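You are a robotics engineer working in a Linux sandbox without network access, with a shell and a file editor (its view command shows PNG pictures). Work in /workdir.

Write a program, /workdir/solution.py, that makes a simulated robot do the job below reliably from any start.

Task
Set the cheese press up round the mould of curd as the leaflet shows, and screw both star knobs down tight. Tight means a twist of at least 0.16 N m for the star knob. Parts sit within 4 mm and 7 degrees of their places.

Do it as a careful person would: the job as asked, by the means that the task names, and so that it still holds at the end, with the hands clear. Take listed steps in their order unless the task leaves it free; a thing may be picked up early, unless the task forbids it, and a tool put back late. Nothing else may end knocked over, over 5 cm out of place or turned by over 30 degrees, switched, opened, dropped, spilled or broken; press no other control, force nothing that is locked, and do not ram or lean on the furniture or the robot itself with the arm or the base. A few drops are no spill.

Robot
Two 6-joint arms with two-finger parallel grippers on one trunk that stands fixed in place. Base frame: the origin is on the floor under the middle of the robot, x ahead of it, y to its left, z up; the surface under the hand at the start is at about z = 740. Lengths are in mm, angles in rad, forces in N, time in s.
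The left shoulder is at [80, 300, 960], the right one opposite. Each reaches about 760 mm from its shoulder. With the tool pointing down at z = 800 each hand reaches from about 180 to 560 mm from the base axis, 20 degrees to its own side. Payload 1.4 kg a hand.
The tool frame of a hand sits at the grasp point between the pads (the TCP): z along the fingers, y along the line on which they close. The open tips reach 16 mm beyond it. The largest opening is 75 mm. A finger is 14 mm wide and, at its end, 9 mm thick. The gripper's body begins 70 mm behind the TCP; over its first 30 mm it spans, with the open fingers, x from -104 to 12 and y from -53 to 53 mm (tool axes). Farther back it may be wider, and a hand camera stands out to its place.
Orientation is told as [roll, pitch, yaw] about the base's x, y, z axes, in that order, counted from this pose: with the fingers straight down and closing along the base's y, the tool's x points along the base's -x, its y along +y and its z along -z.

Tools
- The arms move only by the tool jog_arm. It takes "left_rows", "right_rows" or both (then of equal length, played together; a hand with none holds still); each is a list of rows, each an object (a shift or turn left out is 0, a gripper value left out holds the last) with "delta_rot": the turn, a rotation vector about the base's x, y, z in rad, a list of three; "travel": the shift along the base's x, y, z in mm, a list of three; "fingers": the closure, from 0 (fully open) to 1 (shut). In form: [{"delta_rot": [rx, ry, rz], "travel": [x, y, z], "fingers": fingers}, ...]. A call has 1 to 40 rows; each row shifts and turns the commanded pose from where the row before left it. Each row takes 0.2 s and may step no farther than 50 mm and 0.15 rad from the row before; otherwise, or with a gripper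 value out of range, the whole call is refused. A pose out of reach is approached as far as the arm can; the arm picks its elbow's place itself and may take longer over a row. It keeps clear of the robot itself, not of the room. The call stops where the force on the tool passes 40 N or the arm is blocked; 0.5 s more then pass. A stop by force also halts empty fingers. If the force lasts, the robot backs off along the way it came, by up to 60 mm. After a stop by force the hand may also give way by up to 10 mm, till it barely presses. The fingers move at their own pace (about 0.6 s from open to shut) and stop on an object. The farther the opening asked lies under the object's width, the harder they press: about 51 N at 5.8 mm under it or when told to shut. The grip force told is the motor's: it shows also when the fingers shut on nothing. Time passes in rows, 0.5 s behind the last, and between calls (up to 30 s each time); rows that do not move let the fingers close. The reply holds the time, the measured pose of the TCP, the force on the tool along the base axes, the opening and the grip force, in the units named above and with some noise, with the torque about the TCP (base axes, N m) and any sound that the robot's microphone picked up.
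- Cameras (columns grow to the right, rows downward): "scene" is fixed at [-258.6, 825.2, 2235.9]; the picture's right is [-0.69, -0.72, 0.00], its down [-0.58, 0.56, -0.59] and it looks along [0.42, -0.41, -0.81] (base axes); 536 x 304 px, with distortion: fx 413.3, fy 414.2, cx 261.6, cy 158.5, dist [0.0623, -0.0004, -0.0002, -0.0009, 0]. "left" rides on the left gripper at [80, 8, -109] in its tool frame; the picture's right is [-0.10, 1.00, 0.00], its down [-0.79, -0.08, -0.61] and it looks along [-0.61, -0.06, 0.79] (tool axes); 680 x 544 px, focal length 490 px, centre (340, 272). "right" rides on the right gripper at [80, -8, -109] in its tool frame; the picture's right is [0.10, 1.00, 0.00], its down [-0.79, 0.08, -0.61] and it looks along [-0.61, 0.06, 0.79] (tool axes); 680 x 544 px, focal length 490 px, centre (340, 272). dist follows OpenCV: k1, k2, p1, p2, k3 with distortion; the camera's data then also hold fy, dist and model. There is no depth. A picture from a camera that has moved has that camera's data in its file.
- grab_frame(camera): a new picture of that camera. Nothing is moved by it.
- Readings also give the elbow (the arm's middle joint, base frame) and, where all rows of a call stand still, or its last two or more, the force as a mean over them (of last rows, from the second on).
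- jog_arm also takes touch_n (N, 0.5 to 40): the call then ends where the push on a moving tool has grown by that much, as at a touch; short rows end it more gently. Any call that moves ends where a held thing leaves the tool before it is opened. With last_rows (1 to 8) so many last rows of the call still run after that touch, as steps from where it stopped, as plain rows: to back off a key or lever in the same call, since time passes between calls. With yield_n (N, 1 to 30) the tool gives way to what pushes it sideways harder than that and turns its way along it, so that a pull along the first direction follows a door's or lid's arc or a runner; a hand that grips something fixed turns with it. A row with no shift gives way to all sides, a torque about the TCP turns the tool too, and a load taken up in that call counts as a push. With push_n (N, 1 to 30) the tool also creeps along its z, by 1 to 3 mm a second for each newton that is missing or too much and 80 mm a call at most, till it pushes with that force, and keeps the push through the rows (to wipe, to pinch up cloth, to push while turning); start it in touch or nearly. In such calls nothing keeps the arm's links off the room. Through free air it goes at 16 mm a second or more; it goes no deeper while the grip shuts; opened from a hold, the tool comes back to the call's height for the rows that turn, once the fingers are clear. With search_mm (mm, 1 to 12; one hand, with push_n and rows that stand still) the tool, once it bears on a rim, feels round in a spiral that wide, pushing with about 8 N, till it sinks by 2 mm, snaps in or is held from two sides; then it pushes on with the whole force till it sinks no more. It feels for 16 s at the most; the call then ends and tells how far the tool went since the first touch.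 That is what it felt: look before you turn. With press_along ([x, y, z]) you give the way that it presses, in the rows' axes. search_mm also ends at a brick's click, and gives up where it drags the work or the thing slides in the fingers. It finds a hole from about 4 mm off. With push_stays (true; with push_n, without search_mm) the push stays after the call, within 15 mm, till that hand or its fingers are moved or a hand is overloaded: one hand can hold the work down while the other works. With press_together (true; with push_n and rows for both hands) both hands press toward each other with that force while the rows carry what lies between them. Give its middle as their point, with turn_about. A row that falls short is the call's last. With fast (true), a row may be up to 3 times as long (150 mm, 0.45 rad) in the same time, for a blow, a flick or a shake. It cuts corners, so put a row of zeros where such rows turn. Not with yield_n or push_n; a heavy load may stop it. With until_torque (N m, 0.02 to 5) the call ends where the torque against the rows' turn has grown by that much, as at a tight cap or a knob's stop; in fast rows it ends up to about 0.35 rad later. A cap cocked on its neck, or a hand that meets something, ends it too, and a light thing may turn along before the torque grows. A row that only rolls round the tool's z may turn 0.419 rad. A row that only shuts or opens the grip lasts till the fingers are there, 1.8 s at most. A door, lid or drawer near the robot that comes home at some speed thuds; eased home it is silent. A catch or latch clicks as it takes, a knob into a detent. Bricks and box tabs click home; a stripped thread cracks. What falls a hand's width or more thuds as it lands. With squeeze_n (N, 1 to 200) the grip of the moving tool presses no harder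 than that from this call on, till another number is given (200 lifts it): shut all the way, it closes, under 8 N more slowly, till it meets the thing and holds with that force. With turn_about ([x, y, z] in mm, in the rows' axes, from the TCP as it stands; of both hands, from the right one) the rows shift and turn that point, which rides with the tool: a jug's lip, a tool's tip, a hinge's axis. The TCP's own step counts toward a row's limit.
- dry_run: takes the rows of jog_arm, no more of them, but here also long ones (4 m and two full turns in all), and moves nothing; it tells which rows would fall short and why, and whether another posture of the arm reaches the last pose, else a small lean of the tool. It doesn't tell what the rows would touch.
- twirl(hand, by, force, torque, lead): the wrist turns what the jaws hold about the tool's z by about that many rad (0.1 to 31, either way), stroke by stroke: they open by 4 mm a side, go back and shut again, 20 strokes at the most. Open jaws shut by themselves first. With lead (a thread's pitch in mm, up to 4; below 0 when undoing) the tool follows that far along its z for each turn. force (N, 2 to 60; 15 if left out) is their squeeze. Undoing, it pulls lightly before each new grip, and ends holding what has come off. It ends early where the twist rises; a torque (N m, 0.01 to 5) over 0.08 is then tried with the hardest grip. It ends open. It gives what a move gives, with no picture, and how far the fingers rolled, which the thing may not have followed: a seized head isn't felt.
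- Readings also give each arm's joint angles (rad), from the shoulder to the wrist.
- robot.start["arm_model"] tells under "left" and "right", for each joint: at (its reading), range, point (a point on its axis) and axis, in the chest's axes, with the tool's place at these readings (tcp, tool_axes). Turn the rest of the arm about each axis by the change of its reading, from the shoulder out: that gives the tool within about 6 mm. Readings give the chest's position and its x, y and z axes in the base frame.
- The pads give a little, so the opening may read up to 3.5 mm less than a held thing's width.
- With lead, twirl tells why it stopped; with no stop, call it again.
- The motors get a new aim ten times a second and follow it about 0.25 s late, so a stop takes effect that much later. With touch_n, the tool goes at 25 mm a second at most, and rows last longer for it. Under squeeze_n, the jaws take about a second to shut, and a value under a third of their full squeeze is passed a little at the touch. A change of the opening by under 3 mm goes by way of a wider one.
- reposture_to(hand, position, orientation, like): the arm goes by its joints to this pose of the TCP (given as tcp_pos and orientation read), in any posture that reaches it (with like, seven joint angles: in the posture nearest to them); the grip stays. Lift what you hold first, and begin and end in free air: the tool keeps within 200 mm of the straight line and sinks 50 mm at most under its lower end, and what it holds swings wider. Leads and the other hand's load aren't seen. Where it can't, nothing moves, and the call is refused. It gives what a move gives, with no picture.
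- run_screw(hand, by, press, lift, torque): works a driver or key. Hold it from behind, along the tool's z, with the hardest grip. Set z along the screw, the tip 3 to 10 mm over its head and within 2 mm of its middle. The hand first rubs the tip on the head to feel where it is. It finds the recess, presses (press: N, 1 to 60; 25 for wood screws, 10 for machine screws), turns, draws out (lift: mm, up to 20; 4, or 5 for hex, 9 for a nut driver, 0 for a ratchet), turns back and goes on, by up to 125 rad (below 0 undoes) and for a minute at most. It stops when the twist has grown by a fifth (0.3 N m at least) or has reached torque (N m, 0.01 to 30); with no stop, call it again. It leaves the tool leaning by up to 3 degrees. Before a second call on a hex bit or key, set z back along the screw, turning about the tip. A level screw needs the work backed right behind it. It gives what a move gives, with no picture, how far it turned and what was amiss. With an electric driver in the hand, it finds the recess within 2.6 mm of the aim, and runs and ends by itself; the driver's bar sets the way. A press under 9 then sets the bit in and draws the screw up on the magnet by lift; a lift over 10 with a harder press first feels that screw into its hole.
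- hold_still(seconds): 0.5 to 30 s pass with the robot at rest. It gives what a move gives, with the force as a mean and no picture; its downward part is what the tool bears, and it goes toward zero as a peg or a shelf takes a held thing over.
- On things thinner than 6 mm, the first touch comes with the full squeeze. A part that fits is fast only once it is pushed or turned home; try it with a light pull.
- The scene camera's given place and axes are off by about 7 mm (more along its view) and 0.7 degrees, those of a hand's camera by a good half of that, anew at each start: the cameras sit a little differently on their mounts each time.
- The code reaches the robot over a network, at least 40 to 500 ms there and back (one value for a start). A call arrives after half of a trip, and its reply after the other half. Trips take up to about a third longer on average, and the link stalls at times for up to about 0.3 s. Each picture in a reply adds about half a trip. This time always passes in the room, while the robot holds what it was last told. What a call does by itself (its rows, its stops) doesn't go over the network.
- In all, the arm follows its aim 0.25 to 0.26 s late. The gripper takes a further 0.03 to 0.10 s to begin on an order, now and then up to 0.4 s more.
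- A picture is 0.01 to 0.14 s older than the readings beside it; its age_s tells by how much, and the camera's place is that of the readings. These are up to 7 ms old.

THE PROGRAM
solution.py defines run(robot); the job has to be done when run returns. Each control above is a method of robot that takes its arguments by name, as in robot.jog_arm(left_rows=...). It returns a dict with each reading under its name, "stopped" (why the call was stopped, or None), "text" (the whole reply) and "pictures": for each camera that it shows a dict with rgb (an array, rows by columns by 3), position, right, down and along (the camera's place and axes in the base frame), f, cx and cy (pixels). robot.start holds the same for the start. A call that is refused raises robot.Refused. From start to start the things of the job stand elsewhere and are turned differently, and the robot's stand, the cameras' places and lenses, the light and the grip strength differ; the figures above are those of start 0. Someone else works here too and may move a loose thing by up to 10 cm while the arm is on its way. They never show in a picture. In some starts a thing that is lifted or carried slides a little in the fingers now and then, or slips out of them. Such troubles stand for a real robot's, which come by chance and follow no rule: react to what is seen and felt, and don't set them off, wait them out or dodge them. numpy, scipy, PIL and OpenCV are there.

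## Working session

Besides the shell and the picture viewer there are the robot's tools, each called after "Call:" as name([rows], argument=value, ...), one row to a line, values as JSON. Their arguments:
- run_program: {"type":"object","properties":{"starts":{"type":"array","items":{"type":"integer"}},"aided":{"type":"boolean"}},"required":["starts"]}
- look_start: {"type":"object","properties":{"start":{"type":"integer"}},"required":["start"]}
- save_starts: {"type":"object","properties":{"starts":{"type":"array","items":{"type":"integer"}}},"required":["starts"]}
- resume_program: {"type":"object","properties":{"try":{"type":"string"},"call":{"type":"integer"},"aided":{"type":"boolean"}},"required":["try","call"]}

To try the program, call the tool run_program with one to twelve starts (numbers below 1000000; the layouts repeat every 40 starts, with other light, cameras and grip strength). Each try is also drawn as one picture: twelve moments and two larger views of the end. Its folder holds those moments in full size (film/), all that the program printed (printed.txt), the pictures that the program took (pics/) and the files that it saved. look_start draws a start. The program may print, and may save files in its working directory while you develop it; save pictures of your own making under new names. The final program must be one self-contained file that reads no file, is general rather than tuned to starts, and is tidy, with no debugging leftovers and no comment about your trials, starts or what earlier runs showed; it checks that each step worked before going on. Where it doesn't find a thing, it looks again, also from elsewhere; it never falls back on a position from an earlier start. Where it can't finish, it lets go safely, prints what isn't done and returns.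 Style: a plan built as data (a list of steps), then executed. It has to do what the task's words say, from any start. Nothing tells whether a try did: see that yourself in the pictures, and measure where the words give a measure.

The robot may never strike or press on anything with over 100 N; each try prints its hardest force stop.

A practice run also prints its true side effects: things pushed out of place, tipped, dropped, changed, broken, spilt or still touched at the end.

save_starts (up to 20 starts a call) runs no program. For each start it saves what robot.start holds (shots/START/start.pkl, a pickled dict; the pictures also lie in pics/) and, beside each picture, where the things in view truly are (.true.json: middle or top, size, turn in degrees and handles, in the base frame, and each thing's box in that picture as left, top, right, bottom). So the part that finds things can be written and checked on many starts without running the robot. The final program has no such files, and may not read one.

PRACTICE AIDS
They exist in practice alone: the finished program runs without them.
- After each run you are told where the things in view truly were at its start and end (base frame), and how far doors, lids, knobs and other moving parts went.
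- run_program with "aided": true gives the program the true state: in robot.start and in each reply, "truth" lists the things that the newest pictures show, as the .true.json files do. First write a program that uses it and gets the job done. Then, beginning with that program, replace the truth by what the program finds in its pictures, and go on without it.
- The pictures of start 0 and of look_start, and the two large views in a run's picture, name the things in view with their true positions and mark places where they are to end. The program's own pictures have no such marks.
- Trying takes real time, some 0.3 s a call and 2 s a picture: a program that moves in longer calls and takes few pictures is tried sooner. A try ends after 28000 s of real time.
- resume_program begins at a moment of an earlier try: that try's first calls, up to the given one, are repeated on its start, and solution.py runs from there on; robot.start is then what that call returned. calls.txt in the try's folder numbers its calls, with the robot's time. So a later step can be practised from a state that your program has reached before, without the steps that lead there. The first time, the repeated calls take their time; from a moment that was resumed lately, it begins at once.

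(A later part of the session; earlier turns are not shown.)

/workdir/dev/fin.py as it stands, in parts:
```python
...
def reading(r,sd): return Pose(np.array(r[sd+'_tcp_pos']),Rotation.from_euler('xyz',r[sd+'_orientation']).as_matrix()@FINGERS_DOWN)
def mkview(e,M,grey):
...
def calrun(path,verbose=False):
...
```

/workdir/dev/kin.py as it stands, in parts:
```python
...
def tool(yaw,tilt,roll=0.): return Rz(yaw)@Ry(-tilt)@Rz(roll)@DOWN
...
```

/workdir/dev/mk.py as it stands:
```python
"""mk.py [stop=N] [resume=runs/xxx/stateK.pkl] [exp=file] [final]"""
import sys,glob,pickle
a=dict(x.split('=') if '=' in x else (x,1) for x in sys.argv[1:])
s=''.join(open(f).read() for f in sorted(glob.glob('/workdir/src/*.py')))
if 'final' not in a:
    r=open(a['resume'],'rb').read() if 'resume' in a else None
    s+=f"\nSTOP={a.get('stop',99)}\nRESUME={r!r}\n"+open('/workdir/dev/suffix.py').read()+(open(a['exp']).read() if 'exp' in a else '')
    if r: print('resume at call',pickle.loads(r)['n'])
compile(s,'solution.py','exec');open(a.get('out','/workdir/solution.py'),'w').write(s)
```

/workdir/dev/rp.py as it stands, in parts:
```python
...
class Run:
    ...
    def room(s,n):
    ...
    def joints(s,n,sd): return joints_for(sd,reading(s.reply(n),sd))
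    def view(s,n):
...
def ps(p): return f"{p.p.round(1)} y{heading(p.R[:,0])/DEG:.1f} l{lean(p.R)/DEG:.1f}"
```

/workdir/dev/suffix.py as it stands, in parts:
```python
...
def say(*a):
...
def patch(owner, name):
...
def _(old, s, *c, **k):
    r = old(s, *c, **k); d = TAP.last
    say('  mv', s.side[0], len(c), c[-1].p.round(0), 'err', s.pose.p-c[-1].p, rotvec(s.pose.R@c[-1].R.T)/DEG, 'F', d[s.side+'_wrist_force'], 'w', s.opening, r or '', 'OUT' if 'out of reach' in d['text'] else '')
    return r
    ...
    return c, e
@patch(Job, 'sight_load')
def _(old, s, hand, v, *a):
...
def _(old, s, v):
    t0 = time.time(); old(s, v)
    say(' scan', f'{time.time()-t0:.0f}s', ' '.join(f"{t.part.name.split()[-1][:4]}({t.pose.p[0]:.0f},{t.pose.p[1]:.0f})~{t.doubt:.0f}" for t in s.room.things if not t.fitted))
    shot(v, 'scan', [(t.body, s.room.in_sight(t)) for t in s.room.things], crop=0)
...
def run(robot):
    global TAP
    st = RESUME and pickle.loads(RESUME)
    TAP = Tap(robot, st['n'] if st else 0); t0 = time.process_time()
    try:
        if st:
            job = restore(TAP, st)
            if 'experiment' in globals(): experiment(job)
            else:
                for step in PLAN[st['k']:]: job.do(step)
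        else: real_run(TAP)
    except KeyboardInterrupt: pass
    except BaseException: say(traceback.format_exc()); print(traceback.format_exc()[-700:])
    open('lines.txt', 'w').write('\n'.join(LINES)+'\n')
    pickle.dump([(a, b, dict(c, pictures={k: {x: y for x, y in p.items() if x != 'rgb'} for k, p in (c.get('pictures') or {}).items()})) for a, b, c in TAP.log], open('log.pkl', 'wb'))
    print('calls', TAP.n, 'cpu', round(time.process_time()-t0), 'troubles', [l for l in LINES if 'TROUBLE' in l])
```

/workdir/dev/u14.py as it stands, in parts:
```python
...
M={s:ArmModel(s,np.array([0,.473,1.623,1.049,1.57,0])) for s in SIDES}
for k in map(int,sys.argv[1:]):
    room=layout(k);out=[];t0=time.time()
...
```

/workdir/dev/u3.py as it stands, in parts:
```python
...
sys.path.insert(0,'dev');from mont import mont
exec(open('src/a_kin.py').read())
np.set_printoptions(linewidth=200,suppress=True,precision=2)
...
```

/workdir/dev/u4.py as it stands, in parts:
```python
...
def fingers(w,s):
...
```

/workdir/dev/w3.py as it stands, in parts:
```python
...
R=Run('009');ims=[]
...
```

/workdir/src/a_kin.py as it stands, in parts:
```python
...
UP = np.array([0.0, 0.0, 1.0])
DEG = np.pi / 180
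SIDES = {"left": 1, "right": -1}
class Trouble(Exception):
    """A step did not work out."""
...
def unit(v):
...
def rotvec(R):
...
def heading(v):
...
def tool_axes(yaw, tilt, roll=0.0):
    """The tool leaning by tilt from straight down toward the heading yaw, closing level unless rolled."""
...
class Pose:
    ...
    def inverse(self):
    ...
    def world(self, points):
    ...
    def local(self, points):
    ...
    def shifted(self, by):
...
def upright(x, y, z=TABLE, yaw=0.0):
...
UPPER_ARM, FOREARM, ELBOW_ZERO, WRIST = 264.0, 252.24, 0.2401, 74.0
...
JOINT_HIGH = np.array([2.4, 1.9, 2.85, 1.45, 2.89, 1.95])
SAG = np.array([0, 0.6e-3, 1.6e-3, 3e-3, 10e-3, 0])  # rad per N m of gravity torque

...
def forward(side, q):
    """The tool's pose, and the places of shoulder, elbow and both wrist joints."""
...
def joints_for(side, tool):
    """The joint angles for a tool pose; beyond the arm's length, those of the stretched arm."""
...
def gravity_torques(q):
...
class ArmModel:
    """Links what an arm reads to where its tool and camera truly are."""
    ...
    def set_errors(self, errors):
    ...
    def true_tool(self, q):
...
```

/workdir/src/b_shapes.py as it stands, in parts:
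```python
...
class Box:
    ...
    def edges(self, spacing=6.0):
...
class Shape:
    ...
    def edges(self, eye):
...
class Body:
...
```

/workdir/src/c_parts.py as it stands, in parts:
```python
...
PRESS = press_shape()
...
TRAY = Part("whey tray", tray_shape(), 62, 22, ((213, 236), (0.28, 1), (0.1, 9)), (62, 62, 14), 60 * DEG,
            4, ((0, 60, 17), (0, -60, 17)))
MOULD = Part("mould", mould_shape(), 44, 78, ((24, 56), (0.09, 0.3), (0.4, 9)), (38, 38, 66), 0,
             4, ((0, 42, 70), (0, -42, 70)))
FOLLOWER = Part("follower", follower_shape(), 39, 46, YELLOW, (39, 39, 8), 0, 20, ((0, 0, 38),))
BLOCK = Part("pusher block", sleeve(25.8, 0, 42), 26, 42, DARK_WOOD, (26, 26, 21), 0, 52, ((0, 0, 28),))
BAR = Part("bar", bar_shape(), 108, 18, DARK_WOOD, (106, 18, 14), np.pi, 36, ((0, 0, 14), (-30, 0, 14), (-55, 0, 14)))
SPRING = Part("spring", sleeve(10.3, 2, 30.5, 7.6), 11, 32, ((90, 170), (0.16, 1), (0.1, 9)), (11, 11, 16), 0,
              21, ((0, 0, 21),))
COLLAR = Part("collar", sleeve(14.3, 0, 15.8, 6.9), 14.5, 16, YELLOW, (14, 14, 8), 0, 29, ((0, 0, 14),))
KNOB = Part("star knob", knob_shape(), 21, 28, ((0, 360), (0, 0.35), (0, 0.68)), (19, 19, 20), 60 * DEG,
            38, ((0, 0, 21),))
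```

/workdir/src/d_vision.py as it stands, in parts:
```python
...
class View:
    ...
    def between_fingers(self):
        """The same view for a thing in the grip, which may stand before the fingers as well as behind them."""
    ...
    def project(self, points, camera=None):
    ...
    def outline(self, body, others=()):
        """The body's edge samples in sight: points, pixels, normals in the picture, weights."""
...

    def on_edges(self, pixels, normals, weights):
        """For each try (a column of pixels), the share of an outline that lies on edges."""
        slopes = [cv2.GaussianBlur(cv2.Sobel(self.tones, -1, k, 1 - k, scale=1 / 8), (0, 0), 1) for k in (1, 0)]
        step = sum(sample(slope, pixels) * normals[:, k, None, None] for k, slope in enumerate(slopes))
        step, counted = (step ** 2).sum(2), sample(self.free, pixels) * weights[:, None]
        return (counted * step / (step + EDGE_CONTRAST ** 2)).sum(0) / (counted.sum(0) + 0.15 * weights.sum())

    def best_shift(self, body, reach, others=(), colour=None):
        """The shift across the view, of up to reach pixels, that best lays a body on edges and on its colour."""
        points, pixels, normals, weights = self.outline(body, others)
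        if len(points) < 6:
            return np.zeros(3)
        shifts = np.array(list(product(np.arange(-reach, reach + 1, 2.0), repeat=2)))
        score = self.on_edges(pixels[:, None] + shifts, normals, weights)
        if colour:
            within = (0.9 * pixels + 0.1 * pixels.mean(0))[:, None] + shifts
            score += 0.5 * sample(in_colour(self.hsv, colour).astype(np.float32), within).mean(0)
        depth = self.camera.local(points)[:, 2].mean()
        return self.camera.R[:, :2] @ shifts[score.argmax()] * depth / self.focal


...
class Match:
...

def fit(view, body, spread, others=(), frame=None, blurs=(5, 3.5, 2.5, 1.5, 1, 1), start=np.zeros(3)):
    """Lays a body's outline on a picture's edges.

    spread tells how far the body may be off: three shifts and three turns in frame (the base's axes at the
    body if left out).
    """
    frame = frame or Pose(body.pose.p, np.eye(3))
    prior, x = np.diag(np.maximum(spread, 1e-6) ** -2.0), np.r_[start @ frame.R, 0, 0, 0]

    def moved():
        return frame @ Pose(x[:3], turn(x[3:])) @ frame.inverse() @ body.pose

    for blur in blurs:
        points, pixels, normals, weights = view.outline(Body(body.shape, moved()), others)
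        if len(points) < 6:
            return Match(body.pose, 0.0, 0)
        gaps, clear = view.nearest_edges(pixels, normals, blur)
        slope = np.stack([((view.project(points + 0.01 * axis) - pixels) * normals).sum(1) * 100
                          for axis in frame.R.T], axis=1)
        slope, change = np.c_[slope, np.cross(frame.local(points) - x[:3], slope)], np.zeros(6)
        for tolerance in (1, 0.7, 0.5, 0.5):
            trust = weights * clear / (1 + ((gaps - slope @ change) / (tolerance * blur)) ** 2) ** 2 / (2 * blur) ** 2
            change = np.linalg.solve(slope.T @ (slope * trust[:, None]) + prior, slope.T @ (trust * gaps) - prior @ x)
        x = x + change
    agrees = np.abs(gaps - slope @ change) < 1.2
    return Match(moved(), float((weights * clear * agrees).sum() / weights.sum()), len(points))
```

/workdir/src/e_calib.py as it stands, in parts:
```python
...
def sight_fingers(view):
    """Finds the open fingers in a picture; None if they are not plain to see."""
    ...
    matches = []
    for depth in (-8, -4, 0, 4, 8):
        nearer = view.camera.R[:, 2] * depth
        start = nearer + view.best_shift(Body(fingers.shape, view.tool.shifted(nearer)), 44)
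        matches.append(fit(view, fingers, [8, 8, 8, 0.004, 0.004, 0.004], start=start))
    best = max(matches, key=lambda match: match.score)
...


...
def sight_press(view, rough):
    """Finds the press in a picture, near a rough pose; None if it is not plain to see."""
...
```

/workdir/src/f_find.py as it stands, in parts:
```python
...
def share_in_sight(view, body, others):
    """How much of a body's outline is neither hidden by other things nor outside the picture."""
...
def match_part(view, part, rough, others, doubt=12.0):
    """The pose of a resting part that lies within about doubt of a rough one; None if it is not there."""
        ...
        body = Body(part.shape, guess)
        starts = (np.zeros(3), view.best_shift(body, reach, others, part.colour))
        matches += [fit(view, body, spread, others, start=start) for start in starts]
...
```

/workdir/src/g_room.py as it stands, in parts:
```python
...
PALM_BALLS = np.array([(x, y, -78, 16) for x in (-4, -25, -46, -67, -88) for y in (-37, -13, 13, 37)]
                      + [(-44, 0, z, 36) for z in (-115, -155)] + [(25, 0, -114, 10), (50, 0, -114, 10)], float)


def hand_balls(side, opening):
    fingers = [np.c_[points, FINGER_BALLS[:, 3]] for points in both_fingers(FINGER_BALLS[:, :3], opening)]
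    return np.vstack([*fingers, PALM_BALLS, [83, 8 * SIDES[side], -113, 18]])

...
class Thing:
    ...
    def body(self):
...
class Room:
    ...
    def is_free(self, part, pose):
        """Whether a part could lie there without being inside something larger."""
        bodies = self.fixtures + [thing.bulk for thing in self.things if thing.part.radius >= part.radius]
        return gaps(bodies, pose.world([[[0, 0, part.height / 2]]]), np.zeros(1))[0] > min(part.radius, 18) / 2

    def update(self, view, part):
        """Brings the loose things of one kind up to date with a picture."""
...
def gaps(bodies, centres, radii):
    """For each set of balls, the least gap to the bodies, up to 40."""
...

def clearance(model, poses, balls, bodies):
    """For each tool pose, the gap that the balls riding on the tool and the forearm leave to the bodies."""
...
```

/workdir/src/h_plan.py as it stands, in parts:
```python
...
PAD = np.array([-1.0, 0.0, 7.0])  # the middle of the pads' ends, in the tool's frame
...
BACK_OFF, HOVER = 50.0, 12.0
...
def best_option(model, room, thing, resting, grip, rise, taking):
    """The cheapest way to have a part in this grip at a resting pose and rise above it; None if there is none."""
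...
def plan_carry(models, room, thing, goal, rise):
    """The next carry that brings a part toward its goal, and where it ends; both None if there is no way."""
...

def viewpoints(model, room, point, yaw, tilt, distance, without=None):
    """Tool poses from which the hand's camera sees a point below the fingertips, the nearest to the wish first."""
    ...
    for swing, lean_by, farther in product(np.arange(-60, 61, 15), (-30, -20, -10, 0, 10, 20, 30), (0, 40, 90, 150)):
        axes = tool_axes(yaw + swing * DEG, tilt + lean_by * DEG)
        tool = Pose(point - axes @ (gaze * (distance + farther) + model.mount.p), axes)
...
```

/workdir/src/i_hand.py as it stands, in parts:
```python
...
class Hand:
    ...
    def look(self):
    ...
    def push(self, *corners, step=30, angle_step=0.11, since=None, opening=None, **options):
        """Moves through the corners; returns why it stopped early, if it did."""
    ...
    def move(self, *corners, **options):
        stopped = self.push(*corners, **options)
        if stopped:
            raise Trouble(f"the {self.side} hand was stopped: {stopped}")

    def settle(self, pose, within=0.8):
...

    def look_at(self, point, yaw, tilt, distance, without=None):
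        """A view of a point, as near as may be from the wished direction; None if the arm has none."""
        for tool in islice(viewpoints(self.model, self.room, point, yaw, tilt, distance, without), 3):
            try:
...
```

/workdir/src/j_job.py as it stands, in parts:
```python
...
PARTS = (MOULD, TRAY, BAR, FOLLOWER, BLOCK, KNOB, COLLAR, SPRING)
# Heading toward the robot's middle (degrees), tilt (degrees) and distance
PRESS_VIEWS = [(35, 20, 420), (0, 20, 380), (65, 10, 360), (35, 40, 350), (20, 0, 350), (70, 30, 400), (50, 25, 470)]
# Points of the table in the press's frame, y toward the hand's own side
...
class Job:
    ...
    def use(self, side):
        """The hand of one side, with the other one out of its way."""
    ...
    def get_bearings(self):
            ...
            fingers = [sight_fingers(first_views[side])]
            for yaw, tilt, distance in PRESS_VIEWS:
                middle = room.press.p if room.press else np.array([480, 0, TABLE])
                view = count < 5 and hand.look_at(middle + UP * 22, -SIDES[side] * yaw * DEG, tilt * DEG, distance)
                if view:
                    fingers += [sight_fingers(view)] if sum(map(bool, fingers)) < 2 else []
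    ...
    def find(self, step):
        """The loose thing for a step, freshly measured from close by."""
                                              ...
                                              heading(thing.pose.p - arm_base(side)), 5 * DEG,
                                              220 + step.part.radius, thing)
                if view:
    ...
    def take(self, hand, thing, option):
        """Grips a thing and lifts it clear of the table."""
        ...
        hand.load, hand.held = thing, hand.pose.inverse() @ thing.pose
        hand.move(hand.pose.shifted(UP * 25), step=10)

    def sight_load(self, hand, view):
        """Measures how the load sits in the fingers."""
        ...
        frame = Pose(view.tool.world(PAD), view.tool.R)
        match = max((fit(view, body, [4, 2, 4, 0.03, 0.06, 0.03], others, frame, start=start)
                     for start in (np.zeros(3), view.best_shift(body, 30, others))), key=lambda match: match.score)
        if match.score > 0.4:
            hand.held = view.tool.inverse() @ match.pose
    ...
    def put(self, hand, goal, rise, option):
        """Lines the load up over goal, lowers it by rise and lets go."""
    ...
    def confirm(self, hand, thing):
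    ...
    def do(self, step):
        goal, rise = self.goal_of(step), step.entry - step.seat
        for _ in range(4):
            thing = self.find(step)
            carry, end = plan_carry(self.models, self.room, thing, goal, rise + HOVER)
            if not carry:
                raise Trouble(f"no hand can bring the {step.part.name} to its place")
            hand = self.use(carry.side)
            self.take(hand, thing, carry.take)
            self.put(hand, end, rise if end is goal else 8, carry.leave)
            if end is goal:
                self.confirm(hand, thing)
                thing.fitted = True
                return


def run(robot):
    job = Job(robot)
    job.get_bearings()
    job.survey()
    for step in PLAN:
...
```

View /workdir/dev/m1.png

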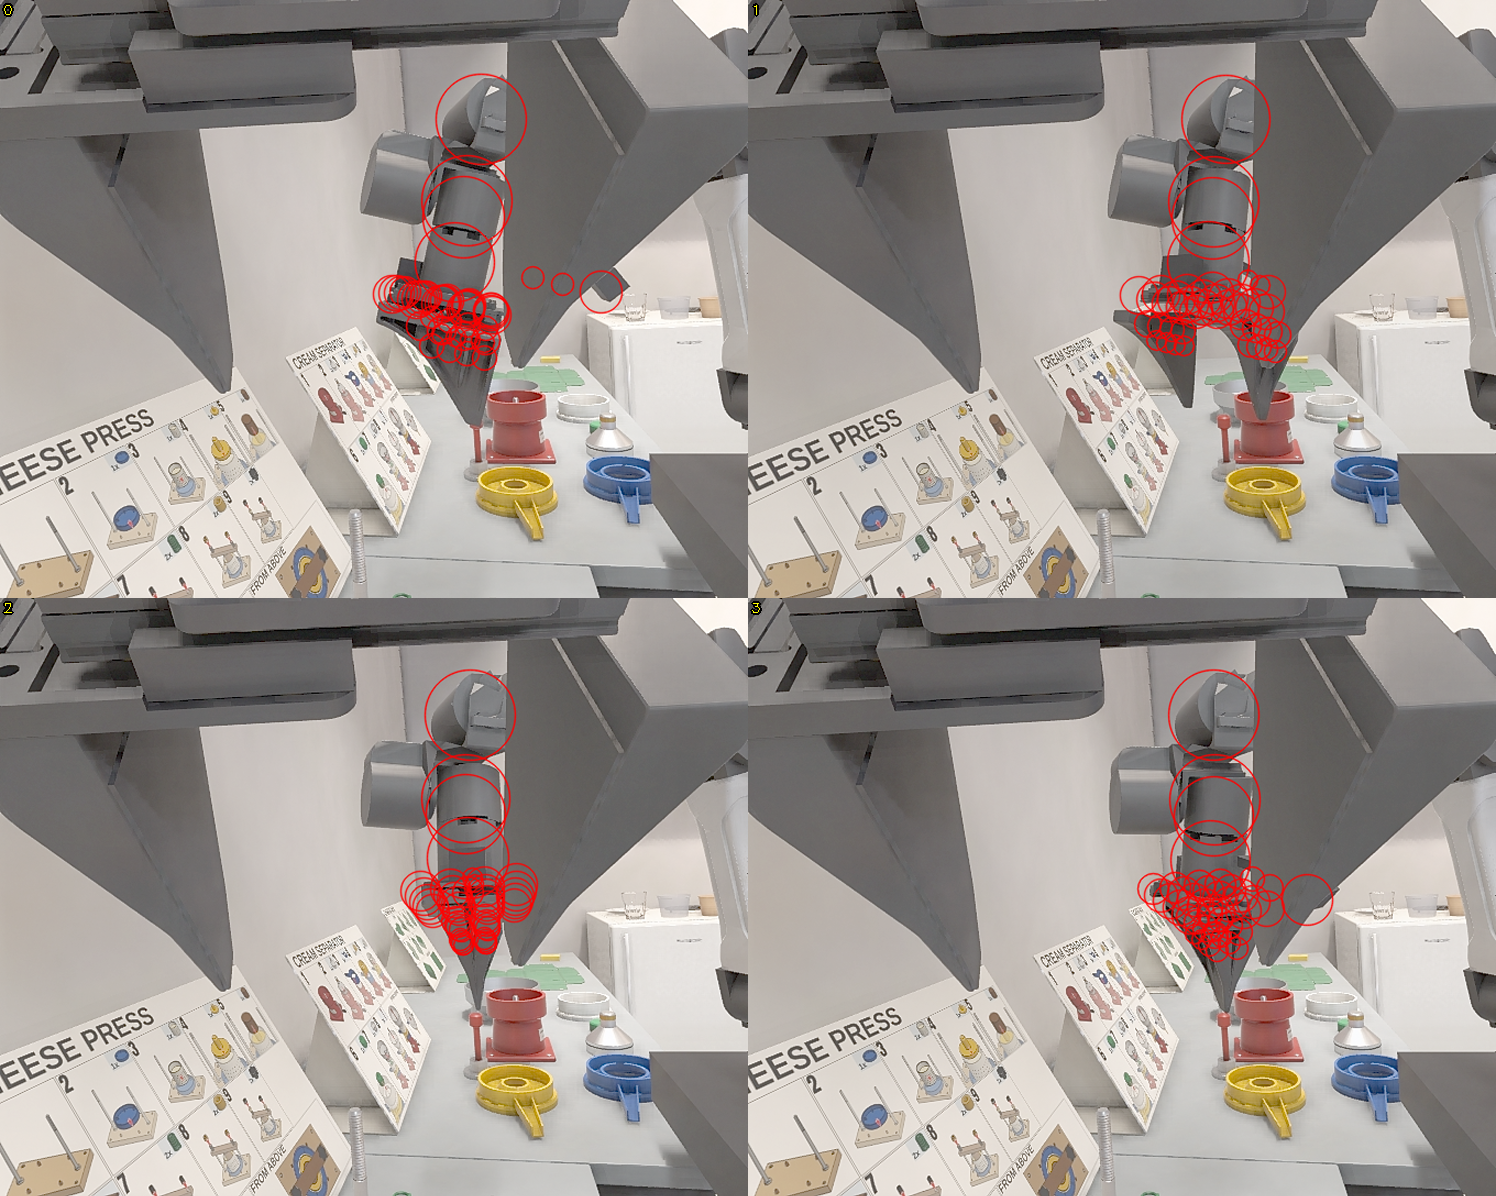

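```bash
cd /workdir; python - <<'E'
p='src/g_room.py';s=open(p).read()
s=s.replace('''                      + [(-44, 0, z, 36) for z in (-115, -155)] + [(25, 0, -114, 10), (50, 0, -114, 10)], float)
''','''                      + [(-44, 0, z, 36) for z in (-115, -155)] + [(-75, y, -101, 16) for y in (-20, 0, 20)]
                      + [(x, 0, -120, 14) for x in (5, 28, 52)], float)
# The wrist's motors: outward, across and down from the knuckle
WRIST_BALLS = np.array([(0, 0, 0, 40), (0, 0, -WRIST, 42), (56, 0, 0, 35)]
                       + [(80, 24 * np.cos(a), 24 * np.sin(a), 12) for a in np.arange(8) * np.pi / 4])
''')
s=s.replace("    return np.vstack([*fingers, PALM_BALLS, [83, 8 * SIDES[side], -113, 18]])","    camera = [(85, 8 * SIDES[side] + y, -116, 20) for y in (-8, 8)]\n    return np.vstack([*fingers, PALM_BALLS, camera])")
old=s[s.index('def clearance('):]
new='''def arm_balls(model, tool):
    shoulder, elbow, wrist, knuckle = forward(model.side, model.joints(tool) + model.errors[:6])[1] + model.shift
    down, across = (knuckle - wrist) / WRIST, unit((elbow + knuckle - 2 * shoulder)[[1, 0, 2]] * [-1, 1, 0])
    centres = knuckle + WRIST_BALLS[:, :3] @ [np.cross(down, across), across, down]
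    return np.vstack([np.c_[centres, WRIST_BALLS[:, 3]], np.r_[0.3 * elbow + 0.7 * wrist, 40]])


def clearance(model, poses, balls, bodies):
    """For each tool pose, the gap that the arm and the balls riding on the tool leave to the bodies."""
    placed = np.array([np.vstack([np.c_[pose.world(balls[:, :3]), balls[:, 3]], arm_balls(model, pose)])
                       for pose in poses])
    return gaps(bodies, placed[..., :3], placed[0, :, 3])
'''
s=s.replace(old,new)
old=s[s.index('        bodies = self.fixtures + [thing.bulk for thing in self.things if thing.part.radius'):s.index('    def update(')]
new='''        larger = [thing for thing in self.things if thing.part.radius >= part.radius]
        gap = gaps(self.fixtures + [thing.bulk for thing in larger], pose.p[None, None] + UP * 3, np.zeros(1))[0]
        return gap > 5 and all(np.linalg.norm(thing.pose.p - pose.p) > 1.5 * part.patch[1] for thing in larger)

'''
s=s.replace(old,new)
open(p,'w').write(s)
E
cat >> dev/w1.py <<'E'
for m in R.M.values(): print(m.errors*np.r_[[1/DEG]*6,1,1,1,[1/DEG]*3,1,1,1])
print(ps(R.press))
E
sed -i 's/mont(ims+.*/mont(ims,2,"dev\/m1.png")/' dev/w1.py; python dev/w1.py; python dev/w3.py; cp dev/m1.png dev/m2.png; python dev/w1.py >/dev/null; python - <<'E'
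import cv2,numpy as np
a=cv2.imread('/workdir/dev/m1.png');b=cv2.imread('/workdir/dev/m2.png');b=np.hstack([b[50:450,340:680],b[50:450,1088:1428],b[648:1048,340:680],b[648:1048,1088:1428]])
cv2.imwrite('/workdir/dev/m1.png',np.vstack([a,b]))
E
```

```text
53 0.37 0 -10 [447.5  40.9 792.9] y8.6 l9.2 [ 0.69 -8.84  0.32]
53 0.29 -20 0 [450.8  42.2 814.2] y9.8 l18.6 [-19.68  -0.22   0.44]
53 0.29 -25 0 [450.5  42.4 819.4] y10.7 l22.5 [-23.53  -1.54   0.27]
55 0.38 0 -10 [448.7  41.9 791.9] y8.8 l8.5 [ 0.6  -8.35  0.34]
55 0.33 -15 0 [452.2  43.7 808.1] y9.5 l14.4 [-15.14   0.31   0.46]
55 0.31 -20 0 [451.9  43.  812. ] y9.7 l18.4 [-19.16  -0.     0.67]
[ 0.17 -0.23  0.12  2.76  1.36 -1.64 -5.38 -1.63 -0.58 -0.27  0.07 -0.17 -0.58  1.3  -0.75]
[-0.16 -0.04  0.25  1.56 -0.68 -4.26 -1.35 -2.42  2.21  0.16  0.04  0.13  0.58 -1.3  -0.85]
[454.6  44.5 740. ] y-0.2 l0.0
```

View /workdir/dev/m1.png

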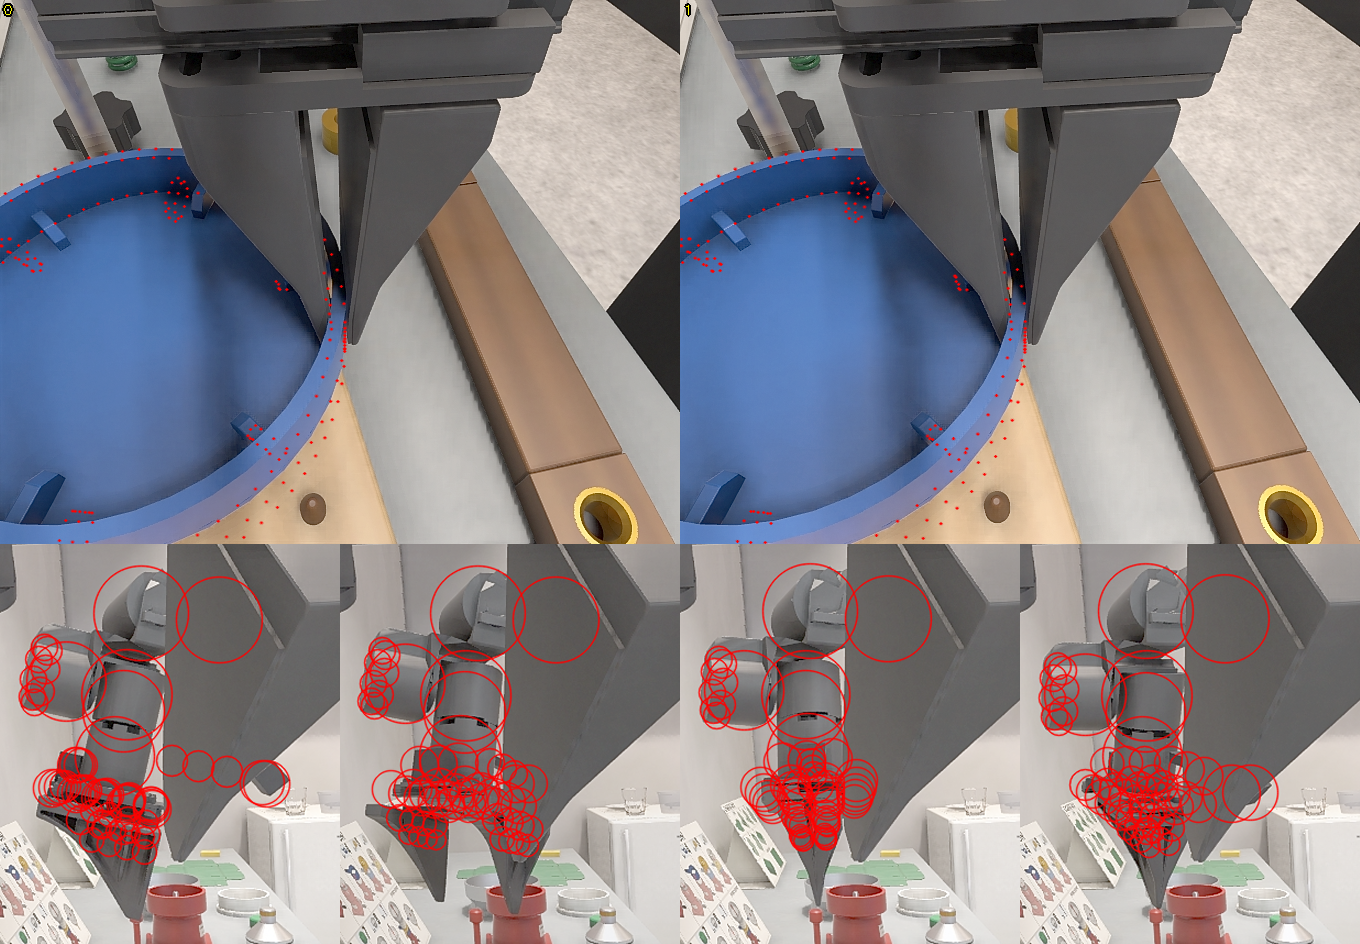

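```bash
cd /workdir; cat > dev/w4.py <<'E'
from rp import *
KIND=dict(tray=TRAY,mould=MOULD,follower=FOLLOWER,block=BLOCK,bar=BAR,spring=SPRING,collar=COLLAR,knob=KNOB)
OUT={}
for st in (17,23):
    L,P,M,grey,press,S=calrun(f'runs/007_start{st}/log.pkl')
    tp=upright(*(np.round((press.p[:2]-[4,-5])/50)*50+[4,-5]))
    T=[(KIND[t['name'].split()[-1]],upright(*t['centre'][:2],yaw=t['yaw']*DEG)) for t in L[0][1] if t['name'].split()[-1] in KIND and t['name']!='linen tray']
    V=[]
    prev={}
    for e in L[1:]:
        if e[0]=='jog':
            q=joints_for(e[1],reading(e[4],e[1]));prev[e[1]]=(q,prev.get(e[1],(q,))[0])
        elif e[0]=='pic' and e[5][e[1]+'_gripper_width']>70:
            v=mkview(e,M,grey);v.dq=prev[e[1]][0]-prev[e[1]][1];V.append(v)
    if st==17:
        R=Run('008');R.M=M;R.grey=grey
        for n in R.files:
            if n<44:
                v=R.view(n);sd=v.model.side;v.dq=R.joints(n,sd)-R.joints(n-2,sd);V.append(v)
    obs=[]
    for v in V:
        B=[Body(p.shape,q) for p,q in T]+[Body(PRESS,tp)];pts=[];px=[]
        s=sight_press(v,tp) if share_in_sight(v,B[-1],[])>.4 else None
        if s: pts.append(tp.world(s.points[::3]));px.append(s.pixels[::3])
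        for (p,q),b in zip(T,B):
            o=[x for x in B if x is not b]
            if p is MOULD or p is SPRING or np.linalg.norm(q.p-v.camera.p)>560 or share_in_sight(v,b,o)<.85: continue
            m=match_part(v,p,q,o,5)
            if m and fit(v,Body(p.shape,m),[1,1,1,.001,.001,.01],o,blurs=(1,)).score>.68: pts.append((q.p+UP*p.height/2)[None]);px.append(v.project(m.p+UP*p.height/2)[None])
        if pts: obs.append((v.model.side,v.joints,v.dq,np.vstack(pts),np.vstack(px),v.focal,v.centre))
    OUT[st]=(obs,{s:m.errors for s,m in M.items()},[(s.view.model.side,s.points,s.pixels) for s in S if not s.of_press])
pickle.dump(OUT,open('dev/ba.pkl','wb'))
E
time OMP_NUM_THREADS=1 python dev/w4.py
cat > dev/w5.py <<'E'
from fin import *
OUT=pickle.load(open('dev/ba.pkl','rb'));q0=np.array([0,.473,1.623,1.049,1.57,0])
keys=[(st,sd) for st in OUT for sd in SIDES]
def solve(mode,show=False):
    def res(x,per=False):
        r=[];g=x[60:]
        for k,(st,sd) in enumerate(keys):
            m=ArmModel(sd,q0);e=x[15*k:15*k+15];m.set_errors(e)
            for s,q,dq,P,U,f,c in OUT[st][0]:
                if s!=sd: continue
                tq=gravity_torques(q);ex=np.zeros(6)
                if 'sag' in mode: ex+=g[:6]*1e-3*(tq-gravity_torques(q0))
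                if 'lash' in mode: ex+=g[6:12]*1e-3*np.tanh(dq/.02)
                if 'glash' in mode: ex+=g[12:18]*1e-3*(np.tanh(tq/.05)-np.tanh(gravity_torques(q0)/.05))
                if 'scale' in mode: ex+=g[18:24]*1e-3*(q-q0)
                cam=m.true_tool(q+ex)@m.mount;a=cam.local(P);d=f*(1+('f' in mode)*g[24+k]*1e-3)*a[:,:2]/a[:,2:]+c-U
                r.append((st,sd,q,d) if per else d.ravel())
            if not per:
                for s,P,U in OUT[st][2]:
                    if s==sd: a=m.mount.local(P);r.append((489.8*a[:,:2]/a[:,2:]+[339.5,271.5]-U).ravel()*.5)
                r.append(e/ArmModel.SPREAD)
        return r if per else np.r_[np.concatenate(r),g/20]
    x0=np.r_[np.concatenate([OUT[st][1][sd] for st,sd in keys]),np.zeros(28)]
    o=least_squares(res,x0,x_scale=np.r_[np.tile(ArmModel.SPREAD,4),np.full(28,5.)],loss='soft_l1',max_nfev=8)
    r=res(o.x,True);print(mode,'cost',round(o.cost),'rms',np.sqrt(np.mean(np.vstack([d for *_,d in r])**2)).round(2),o.x[60:].round(1)[np.abs(o.x[60:])>1e-3])
    if show:
        for k,key in enumerate(keys): print(key,o.x[15*k:15*k+15]*np.r_[[1/DEG]*6,1,1,1,[1/DEG]*3,1,1,1],'\n   was    ',x0[15*k:15*k+15]*np.r_[[1/DEG]*6,1,1,1,[1/DEG]*3,1,1,1])
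        for st,sd,q,d in r:
            if np.linalg.norm(d.mean(0))>1.5: print(st,sd,q,len(d),d.mean(0))
solve([],True)
for m in (['sag'],['lash'],['glash'],['scale'],['f']): solve(m)
E
time OMP_NUM_THREADS=1 python dev/w5.py
```

```text
[] cost 254 rms 1.06 []
(17, 'left') [ 0.62 -0.15 -0.2   3.14  1.31 -0.98 -4.73 -1.97 -0.96 -0.4  -0.04 -0.16  1.2   0.59 -0.35] 
   was     [ 0.11 -0.19 -0.53  3.51  1.27 -1.77 -5.44 -2.   -0.66 -0.39  0.1  -0.25 -0.24  0.88  0.4 ]
(17, 'right') [ 0.01 -0.59  0.58  1.55 -0.76 -4.21 -1.04 -2.47  1.57  0.18  0.12  0.04  1.47 -0.32 -0.98] 
   was     [-0.02 -0.32  0.3   1.49 -0.57 -4.17 -1.48 -2.17  1.88  0.26  0.15  0.17  0.24 -0.88 -1.05]
(23, 'left') [ 0.72 -0.16  0.38 -7.13 -0.12 -0.35 -6.89  1.66 -0.93 -0.04 -0.05 -0.11  1.8  -0.68 -1.38] 
   was     [-0.01 -0.09 -0.3  -6.51 -0.16 -0.66 -7.07  1.61 -1.17 -0.05  0.08 -0.12 -0.29 -0.09 -0.72]
(23, 'right') [-0.12 -0.23 -0.58  1.05 -1.6   3.07 -0.79  0.51 -2.48  0.17 -0.18  0.21  0.85  1.33 -0.61] 
   was     [-0.18 -0.09  0.02  0.28 -1.61  2.6  -0.87  0.32 -2.43  0.09 -0.17  0.21  0.29  0.09 -0.69]
17 left [-0.08  0.45  1.67  1.28  1.59 -0.08] 1 [-2.65  2.58]
17 left [-0.2   0.47  1.38  0.97  1.56  0.03] 1 [ 1.48 -0.76]
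17 left [0.18 0.04 1.85 1.1  1.55 0.04] 8 [-0.91  1.47]
17 right [-0.08  0.45  1.67  1.28  1.59 -0.08] 1 [3.36 4.32]
17 right [0.17 0.26 2.17 0.44 1.57 0.01] 1 [ 1.54 -2.21]
17 right [-0.01  0.04  1.86  1.12  1.59  0.11] 2 [3.52 2.02]
17 right [0.5  0.22 1.65 1.17 1.64 0.69] 4 [2.88 0.65]
23 right [-0.09  0.45  1.66  1.28  1.59 -0.08] 2 [1.55 4.35]
23 right [0.06 0.13 2.34 0.41 1.57 0.  ] 3 [1.5  1.14]
['sag'] cost 218 rms 0.95 [ 1.1 -1.2  5.4 10.3]
['lash'] cost 228 rms 0.99 [-1.8  0.2 -0.4 -0.5 -1.9 -1.5]
['glash'] cost 242 rms 1.03 [3.1 1.3]
['scale'] cost 213 rms 0.93 [-1.2  3.7 -3.6 -7.7 -5.4  1.7]
['f'] cost 244 rms 1.06 [-5.6 -4.7  0.3 -0.2]
real	1m0.956s
user	0m58.189s
sys	0m1.599s

real	1m9.431s
user	1m8.237s
sys	0m0.214s
```

```bash
cd /workdir; python - <<'E'
p='src/a_kin.py';s=open(p).read()
s=s.replace("SAG = np.array([0, 0.6e-3, 1.6e-3, 3e-3, 10e-3, 0])","SAG = np.array([0, 1.0e-3, 1.2e-3, 5e-3, 15e-3, 0])")
open(p,'w').write(s)
p='src/d_vision.py';s=open(p).read()
s=s.replace('''    def on_edges(self, pixels, normals, weights):
        """For each try (a column of pixels), the share of an outline that lies on edges."""
        slopes = [cv2.GaussianBlur(cv2.Sobel(self.tones, -1, k, 1 - k, scale=1 / 8), (0, 0), 1) for k in (1, 0)]
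''','''    def on_edges(self, pixels, normals, weights, blur=1.0):
        """For each try (a column of pixels), the share of an outline that lies on edges."""
        slopes = [cv2.GaussianBlur(cv2.Sobel(self.tones, -1, k, 1 - k, scale=blur ** 0.5 / 8), (0, 0), blur)
                  for k in (1, 0)]
''')
s+='''

def fit_widely(view, body, spread, others, frame):
    """Like fit, for a body that may be off by much more than the width of its edges."""
    points, _, normals, weights = view.outline(body, others)
    if len(points) < 6:
        return Match(body.pose, 0.0, 0)
    moves = np.random.default_rng(0).normal(size=(6000, 6)) * spread
    turns = Rotation.from_rotvec(moves[:, 3:]).as_matrix()
    tried = frame.world(np.einsum("mij,nj->nmi", turns, frame.local(points)) + moves[:, :3])
    likely = view.on_edges(view.project(tried), normals, weights, 2.5) - 0.004 * ((moves / spread) ** 2).sum(1)
    guesses = [frame @ Pose(moves[k, :3], turns[k]) @ frame.inverse() @ body.pose for k in np.argsort(-likely)[:6]]
    return max((fit(view, body, spread, others, frame, start=guess) for guess in [body.pose, *guesses]),
               key=lambda match: match.score)
'''
s=s.replace("blurs=(5, 3.5, 2.5, 1.5, 1, 1), start=np.zeros(3)):","blurs=(5, 3.5, 2.5, 1.5, 1, 1), start=None):")
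s=s.replace("    body if left out).\n","    body if left out). The search begins at the pose start.\n")
s=s.replace('''    prior, x = np.diag(np.maximum(spread, 1e-6) ** -2.0), np.r_[start @ frame.R, 0, 0, 0]
''','''    first = frame.inverse() @ (start or body.pose) @ body.pose.inverse() @ frame
    prior, x = np.diag(np.maximum(spread, 1e-6) ** -2.0), np.r_[first.p, rotvec(first.R)]
''')
s=s.replace('''"""The shift across the view, of up to reach pixels, that best lays a body on edges and on its colour."""''','''"""The body's pose shifted across the view, by up to reach pixels, to lie best on edges and on its colour."""''')
s=s.replace("            return np.zeros(3)\n        shifts","            return body.pose\n        shifts")
s=s.replace("        return self.camera.R[:, :2] @ shifts[score.argmax()] * depth / self.focal","        return body.pose.shifted(self.camera.R[:, :2] @ shifts[score.argmax()] * depth / self.focal)")
open(p,'w').write(s)
p='src/e_calib.py';s=open(p).read()
s=s.replace('''        nearer = view.camera.R[:, 2] * depth
        start = nearer + view.best_shift(Body(fingers.shape, view.tool.shifted(nearer)), 44)
''','''        start = view.best_shift(Body(fingers.shape, view.tool.shifted(view.camera.R[:, 2] * depth)), 44)
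''')
open(p,'w').write(s)
p='src/f_find.py';s=open(p).read()
s=s.replace("starts = (np.zeros(3), view.best_shift","starts = (guess, view.best_shift")
open(p,'w').write(s)
p='src/h_plan.py';s=open(p).read()
s=s.replace("def viewpoints(model, room, point, yaw, tilt, distance, without=None):","def viewpoints(model, room, point, yaw, tilt, distance, roll, without):")
s=s.replace("axes = tool_axes(yaw + swing * DEG, tilt + lean_by * DEG)","axes = tool_axes(yaw + swing * DEG, tilt + lean_by * DEG, roll)")
open(p,'w').write(s)
p='src/i_hand.py';s=open(p).read()
s=s.replace("def look_at(self, point, yaw, tilt, distance, without=None):","def look_at(self, point, yaw, tilt, distance, roll=0.0, without=None):").replace("yaw, tilt, distance, without), 3)","yaw, tilt, distance, roll, without), 3)")
s=s.replace('''        stopped = self.push(*corners, **options)
        if stopped:
            raise Trouble(f"the {self.side} hand was stopped: {stopped}")
''','''        """Moves through free air."""
        stopped = self.push(*corners, **options)
        if stopped or np.linalg.norm(corners[-1].p - self.pose.p) > 9:
            raise Trouble(f"the {self.side} hand was stopped: {stopped or 'something is in its way'}")
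''')
open(p,'w').write(s)
p='src/j_job.py';s=open(p).read()
s=s.replace('''# Heading toward the robot's middle (degrees), tilt (degrees) and distance
PRESS_VIEWS = [(35, 20, 420), (0, 20, 380), (65, 10, 360), (35, 40, 350), (20, 0, 350), (70, 30, 400), (50, 25, 470)]''','''# Heading toward the robot's middle, tilt and roll (all in degrees), and distance
PRESS_VIEWS = [(35, 20, 0, 420), (0, 20, 0, 380), (65, 10, 0, 360), (35, 35, 20, 350), (20, 5, -25, 350),
               (70, 30, -15, 400), (50, 25, 10, 470)]''')
s=s.replace("for yaw, tilt, distance in PRESS_VIEWS:","for yaw, tilt, roll, distance in PRESS_VIEWS:").replace("tilt * DEG, distance)\n                if view","tilt * DEG, distance,\n                                                  SIDES[side] * roll * DEG)\n                if view")
s=s.replace("220 + step.part.radius, thing)","220 + step.part.radius, without=thing)")
s=s.replace("        hand.move(hand.pose.shifted(UP * 25), step=10)\n","        hand.push(hand.pose.shifted(UP * 27), step=10)\n        self.sight_load(hand, hand.look().between_fingers())\n")
old=s[s.index("        match = max((fit(view, body, [4, 2, 4"):s.index("        if match.score > 0.4:")]
s=s.replace(old,"        match = fit_widely(view, body, np.array([4, 1, 4, 0.03, 0.06, 0.03]), others, frame)\n")
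old=s[s.index("        for _ in range(4):\n            thing = self.find(step)"):s.index("def run(robot)")]
s=s.replace(old,'''        for _ in range(4):
            thing = self.find(step)
            carry, end = plan_carry(self.models, self.room, thing, goal, rise + HOVER)
            if not carry:
                raise Trouble(f"no hand can bring the {step.part.name} to its place")
            hand = self.use(carry.side)
            try:
                self.take(hand, thing, carry.take)
            except Trouble:
                continue
            self.put(hand, end, rise if end is goal else 8, carry.leave)
            if end is goal:
                self.confirm(hand, thing)
                thing.fitted = True
                return


''')
open(p,'w').write(s)
p='dev/suffix.py';s=open(p).read()
s=s.replace('''    say(' scan', f'{time.time()-t0:.0f}s', ' '.join(f"{t.part.name.split()[-1][:4]}({t.pose.p[0]:.0f},{t.pose.p[1]:.0f})~{t.doubt:.0f}" for t in s.room.things if not t.fitted))''','''    say(' scan', f'{time.time()-t0:.0f}s', ' '.join(f"{'' if t in was else '+'}{t.part.name.split()[-1][:4]}({t.pose.p[0]:.0f},{t.pose.p[1]:.0f})~{t.doubt:.0f}" for t in s.room.things if was.get(t) is not t.pose), *[f'-{t.part.name}' for t in was if t not in s.room.things])''')
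s=s.replace("t0 = time.time(); old(s, v)\n","t0 = time.time(); was = {t: t.pose for t in s.room.things}; old(s, v)\n")
s=s.replace("'w', s.opening, r or ''","'w', s.opening, (r or '')[:75]")
s=s.replace("print(traceback.format_exc()[-700:])","print(traceback.format_exc()[-300:])")
open(p,'w').write(s)
E
cat > dev/w1.py <<'E'
from rp import *
R=Run('008');v0=R.view(49);held=v0.tool.inverse()@upright(345.9,226.1,739.2,31.7*DEG);ims=[]
for n in (53,55):
    v=R.view(n).between_fingers();fr=Pose(v.tool.world(PAD),v.tool.R);t0=time.time()
    m=fit_widely(v,Body(TRAY.shape,v.tool@held),np.array([4,1,4,.03,.06,.03]),[],fr);h=v.tool.inverse()@m.pose
    print(m.score,h.p-held.p,rotvec(h.R@held.R.T)/DEG,time.time()-t0)
E
python dev/w1.py; sed -i "s/for k in map(int,sys.argv\[1:\]):/for k in map(int,sys.argv[1:]):/" dev/u14.py; export OMP_NUM_THREADS=1; (timeout 500 python dev/u14.py 17 2 4 > dev/o1.txt 2>&1 &) ; timeout 500 python dev/u14.py 0 7 5 > dev/o2.txt 2>&1; sleep 15; cat dev/o1.txt dev/o2.txt
```

```text
0.672118508072077 [-7.91 -0.99 -1.81] [-0.13  0.    1.44] 0.6550443172454834
0.6980788593045973 [-8.24 -1.   -1.54] [-0.26 -0.05  1.43] 0.47379016876220703
17 [454.  45.] tray l15/1.8 | moul l25/0.3 | foll l35/0.2 | bloc l15/0.1 | bar l25/2.4 | spri l25/0.9 | spri r25/0.9 | coll l15/0.7 | coll r25/0.8 | knob r47/0.9 | knob r25/0.6 69
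2 [454.  95.] tray l15/1.9 | moul l25/0.6 | foll l15/0.1 | bloc l35/0.2 | bar r47/2.5 | spri l15/0.8 | spri l35/1.1 | coll l25/1.2 | coll r25/0.8 | knob l25/0.5 | knob r25/0.8 71
0 [554.  95.] tray l15/1.9 | moul l47/0.4 | foll l42/0.3 | bloc l25/0.1 | bar r47/1.8 r68/2.5 | spri l35/1.1 | spri r42/1.2 | coll l35/1.0 | coll l47/1.1 | knob l35/0.8 | knob r42/0.8 60
7 [ 504. -105.] tray r25/2.0 | moul l35/0.2 | foll l42/0.4 | bloc r47/0.4 | bar l35/0.9 l68/1.7 | spri r35/1.2 | spri r25/1.1 | coll r35/1.0 | coll r25/0.8 | knob r35/1.0 | knob r25/0.5 66
5 [454.  -5.] tray l15/1.8 | moul l25/0.2 | foll l25/0.1 | bloc l25/0.1 | bar l47/2.5 | spri l47/1.3 | spri r25/1.2 | coll r35/1.0 | coll r25/0.9 | knob r42/0.8 | knob r25/0.6 74
```

```bash
cd /workdir; python - <<'E'
p='src/c_parts.py';s=open(p).read()
s=s.replace("((0, 60, 17), (0, -60, 17))","((-4, 60, 17), (-4, -60, 17))").replace("((0, 42, 70), (0, -42, 70))","((-2, 42, 70), (-2, -42, 70))")
open(p,'w').write(s)
p='src/j_job.py';s=open(p).read()
s=s.replace('''            self.put(hand, end, rise if end is goal else 8, carry.leave)
''','''            up = rise if end is goal else 8
            option = best_option(hand.model, self.room, thing, end, hand.held.inverse(), up + HOVER, False)
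            self.put(hand, end, up, option or carry.leave)
''')
open(p,'w').write(s)
p='dev/suffix.py';s=open(p).read()
s=s.replace("@patch(Job, 'sight_load')","""@patch(Job, 'put')
def _(old, s, hand, goal, rise, o):
    say('put', ps(goal), f'cost {o.cost:.1f} yaw {heading(o.tool.R[:,1])/DEG-90:.0f} out', o.way_out); return old(s, hand, goal, rise, o)
@patch(Job, 'sight_load')""")
open(p,'w').write(s)
E
python dev/mk.py stop=5
```

```text
(no output)
```

Call:
run_program(starts=[17])

```text
start 17: the program ran to its end; ended at 286 s after 105 calls; force stops 0; side effects: press follower is still touched; picture: runs/010_start17/film.png
truly, at the start (base frame, mm): whey tray middle [346.0, 228.0, 751.0], turned -88.0 degrees; curd mould middle [508.0, 314.0, 779.0], turned -157.0 degrees; press follower middle [635.0, 360.0, 763.0], turned 142.0 degrees; pusher block middle [355.0, 404.0, 761.0], turned 41.0 degrees; pressure bar middle [309.0, 32.0, 749.0], turned -95.0 degrees; press spring middle [309.0, -180.0, 756.0], turned -12.0 degrees; brass collar middle [368.0, -249.0, 748.0], turned -36.0 degrees; press spring middle [463.0, -232.0, 756.0], turned -160.0 degrees; brass collar middle [335.0, -109.0, 748.0], turned -5.0 degrees; star knob middle [473.0, -135.0, 754.0], turned 70.0 degrees; star knob middle [383.0, -171.0, 754.0], turned -144.0 degrees; press leaflet middle [642.0, -142.0, 873.0], turned -90.0 degrees; separator leaflet middle [597.0, -630.0, 873.0], turned -90.0 degrees; linen tray middle [288.0, 702.0, 758.0], turned -90.0 degrees
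truly, at the end (base frame, mm): whey tray middle [453.0, 46.0, 773.0], turned -147.0 degrees; curd mould middle [452.0, 46.0, 806.0], turned 139.0 degrees; press follower middle [455.0, 45.0, 886.0], turned 102.0 degrees; pusher block middle [355.0, 404.0, 761.0], turned 41.0 degrees; pressure bar middle [309.0, 32.0, 749.0], turned -95.0 degrees; press spring middle [309.0, -180.0, 756.0], turned -12.0 degrees; brass collar middle [368.0, -249.0, 748.0], turned -36.0 degrees; press spring middle [463.0, -232.0, 756.0], turned -160.0 degrees; brass collar middle [335.0, -109.0, 748.0], turned -5.0 degrees; star knob middle [473.0, -135.0, 754.0], turned 70.0 degrees; star knob middle [383.0, -171.0, 754.0], turned -144.0 degrees; press leaflet middle [642.0, -142.0, 873.0], turned -90.0 degrees; separator leaflet middle [597.0, -630.0, 873.0], turned -90.0 degrees
corners, step=25 if self.load else 38)
    ~~~~~~~~~^^^^^^^^^^^^^^^^^^^^^^^^^^^^^^^^^^^^^^^^
  File "solution.py", line 1229, in move
    raise Trouble(f"the {self.side} hand was stopped: {stopped or 'something is in its way'}")
<run_path>.Trouble: the left hand was stopped: something is in its way

calls 105 cpu 121 troubles ['[105] TROUBLE the left hand was stopped: something is in its way']
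```

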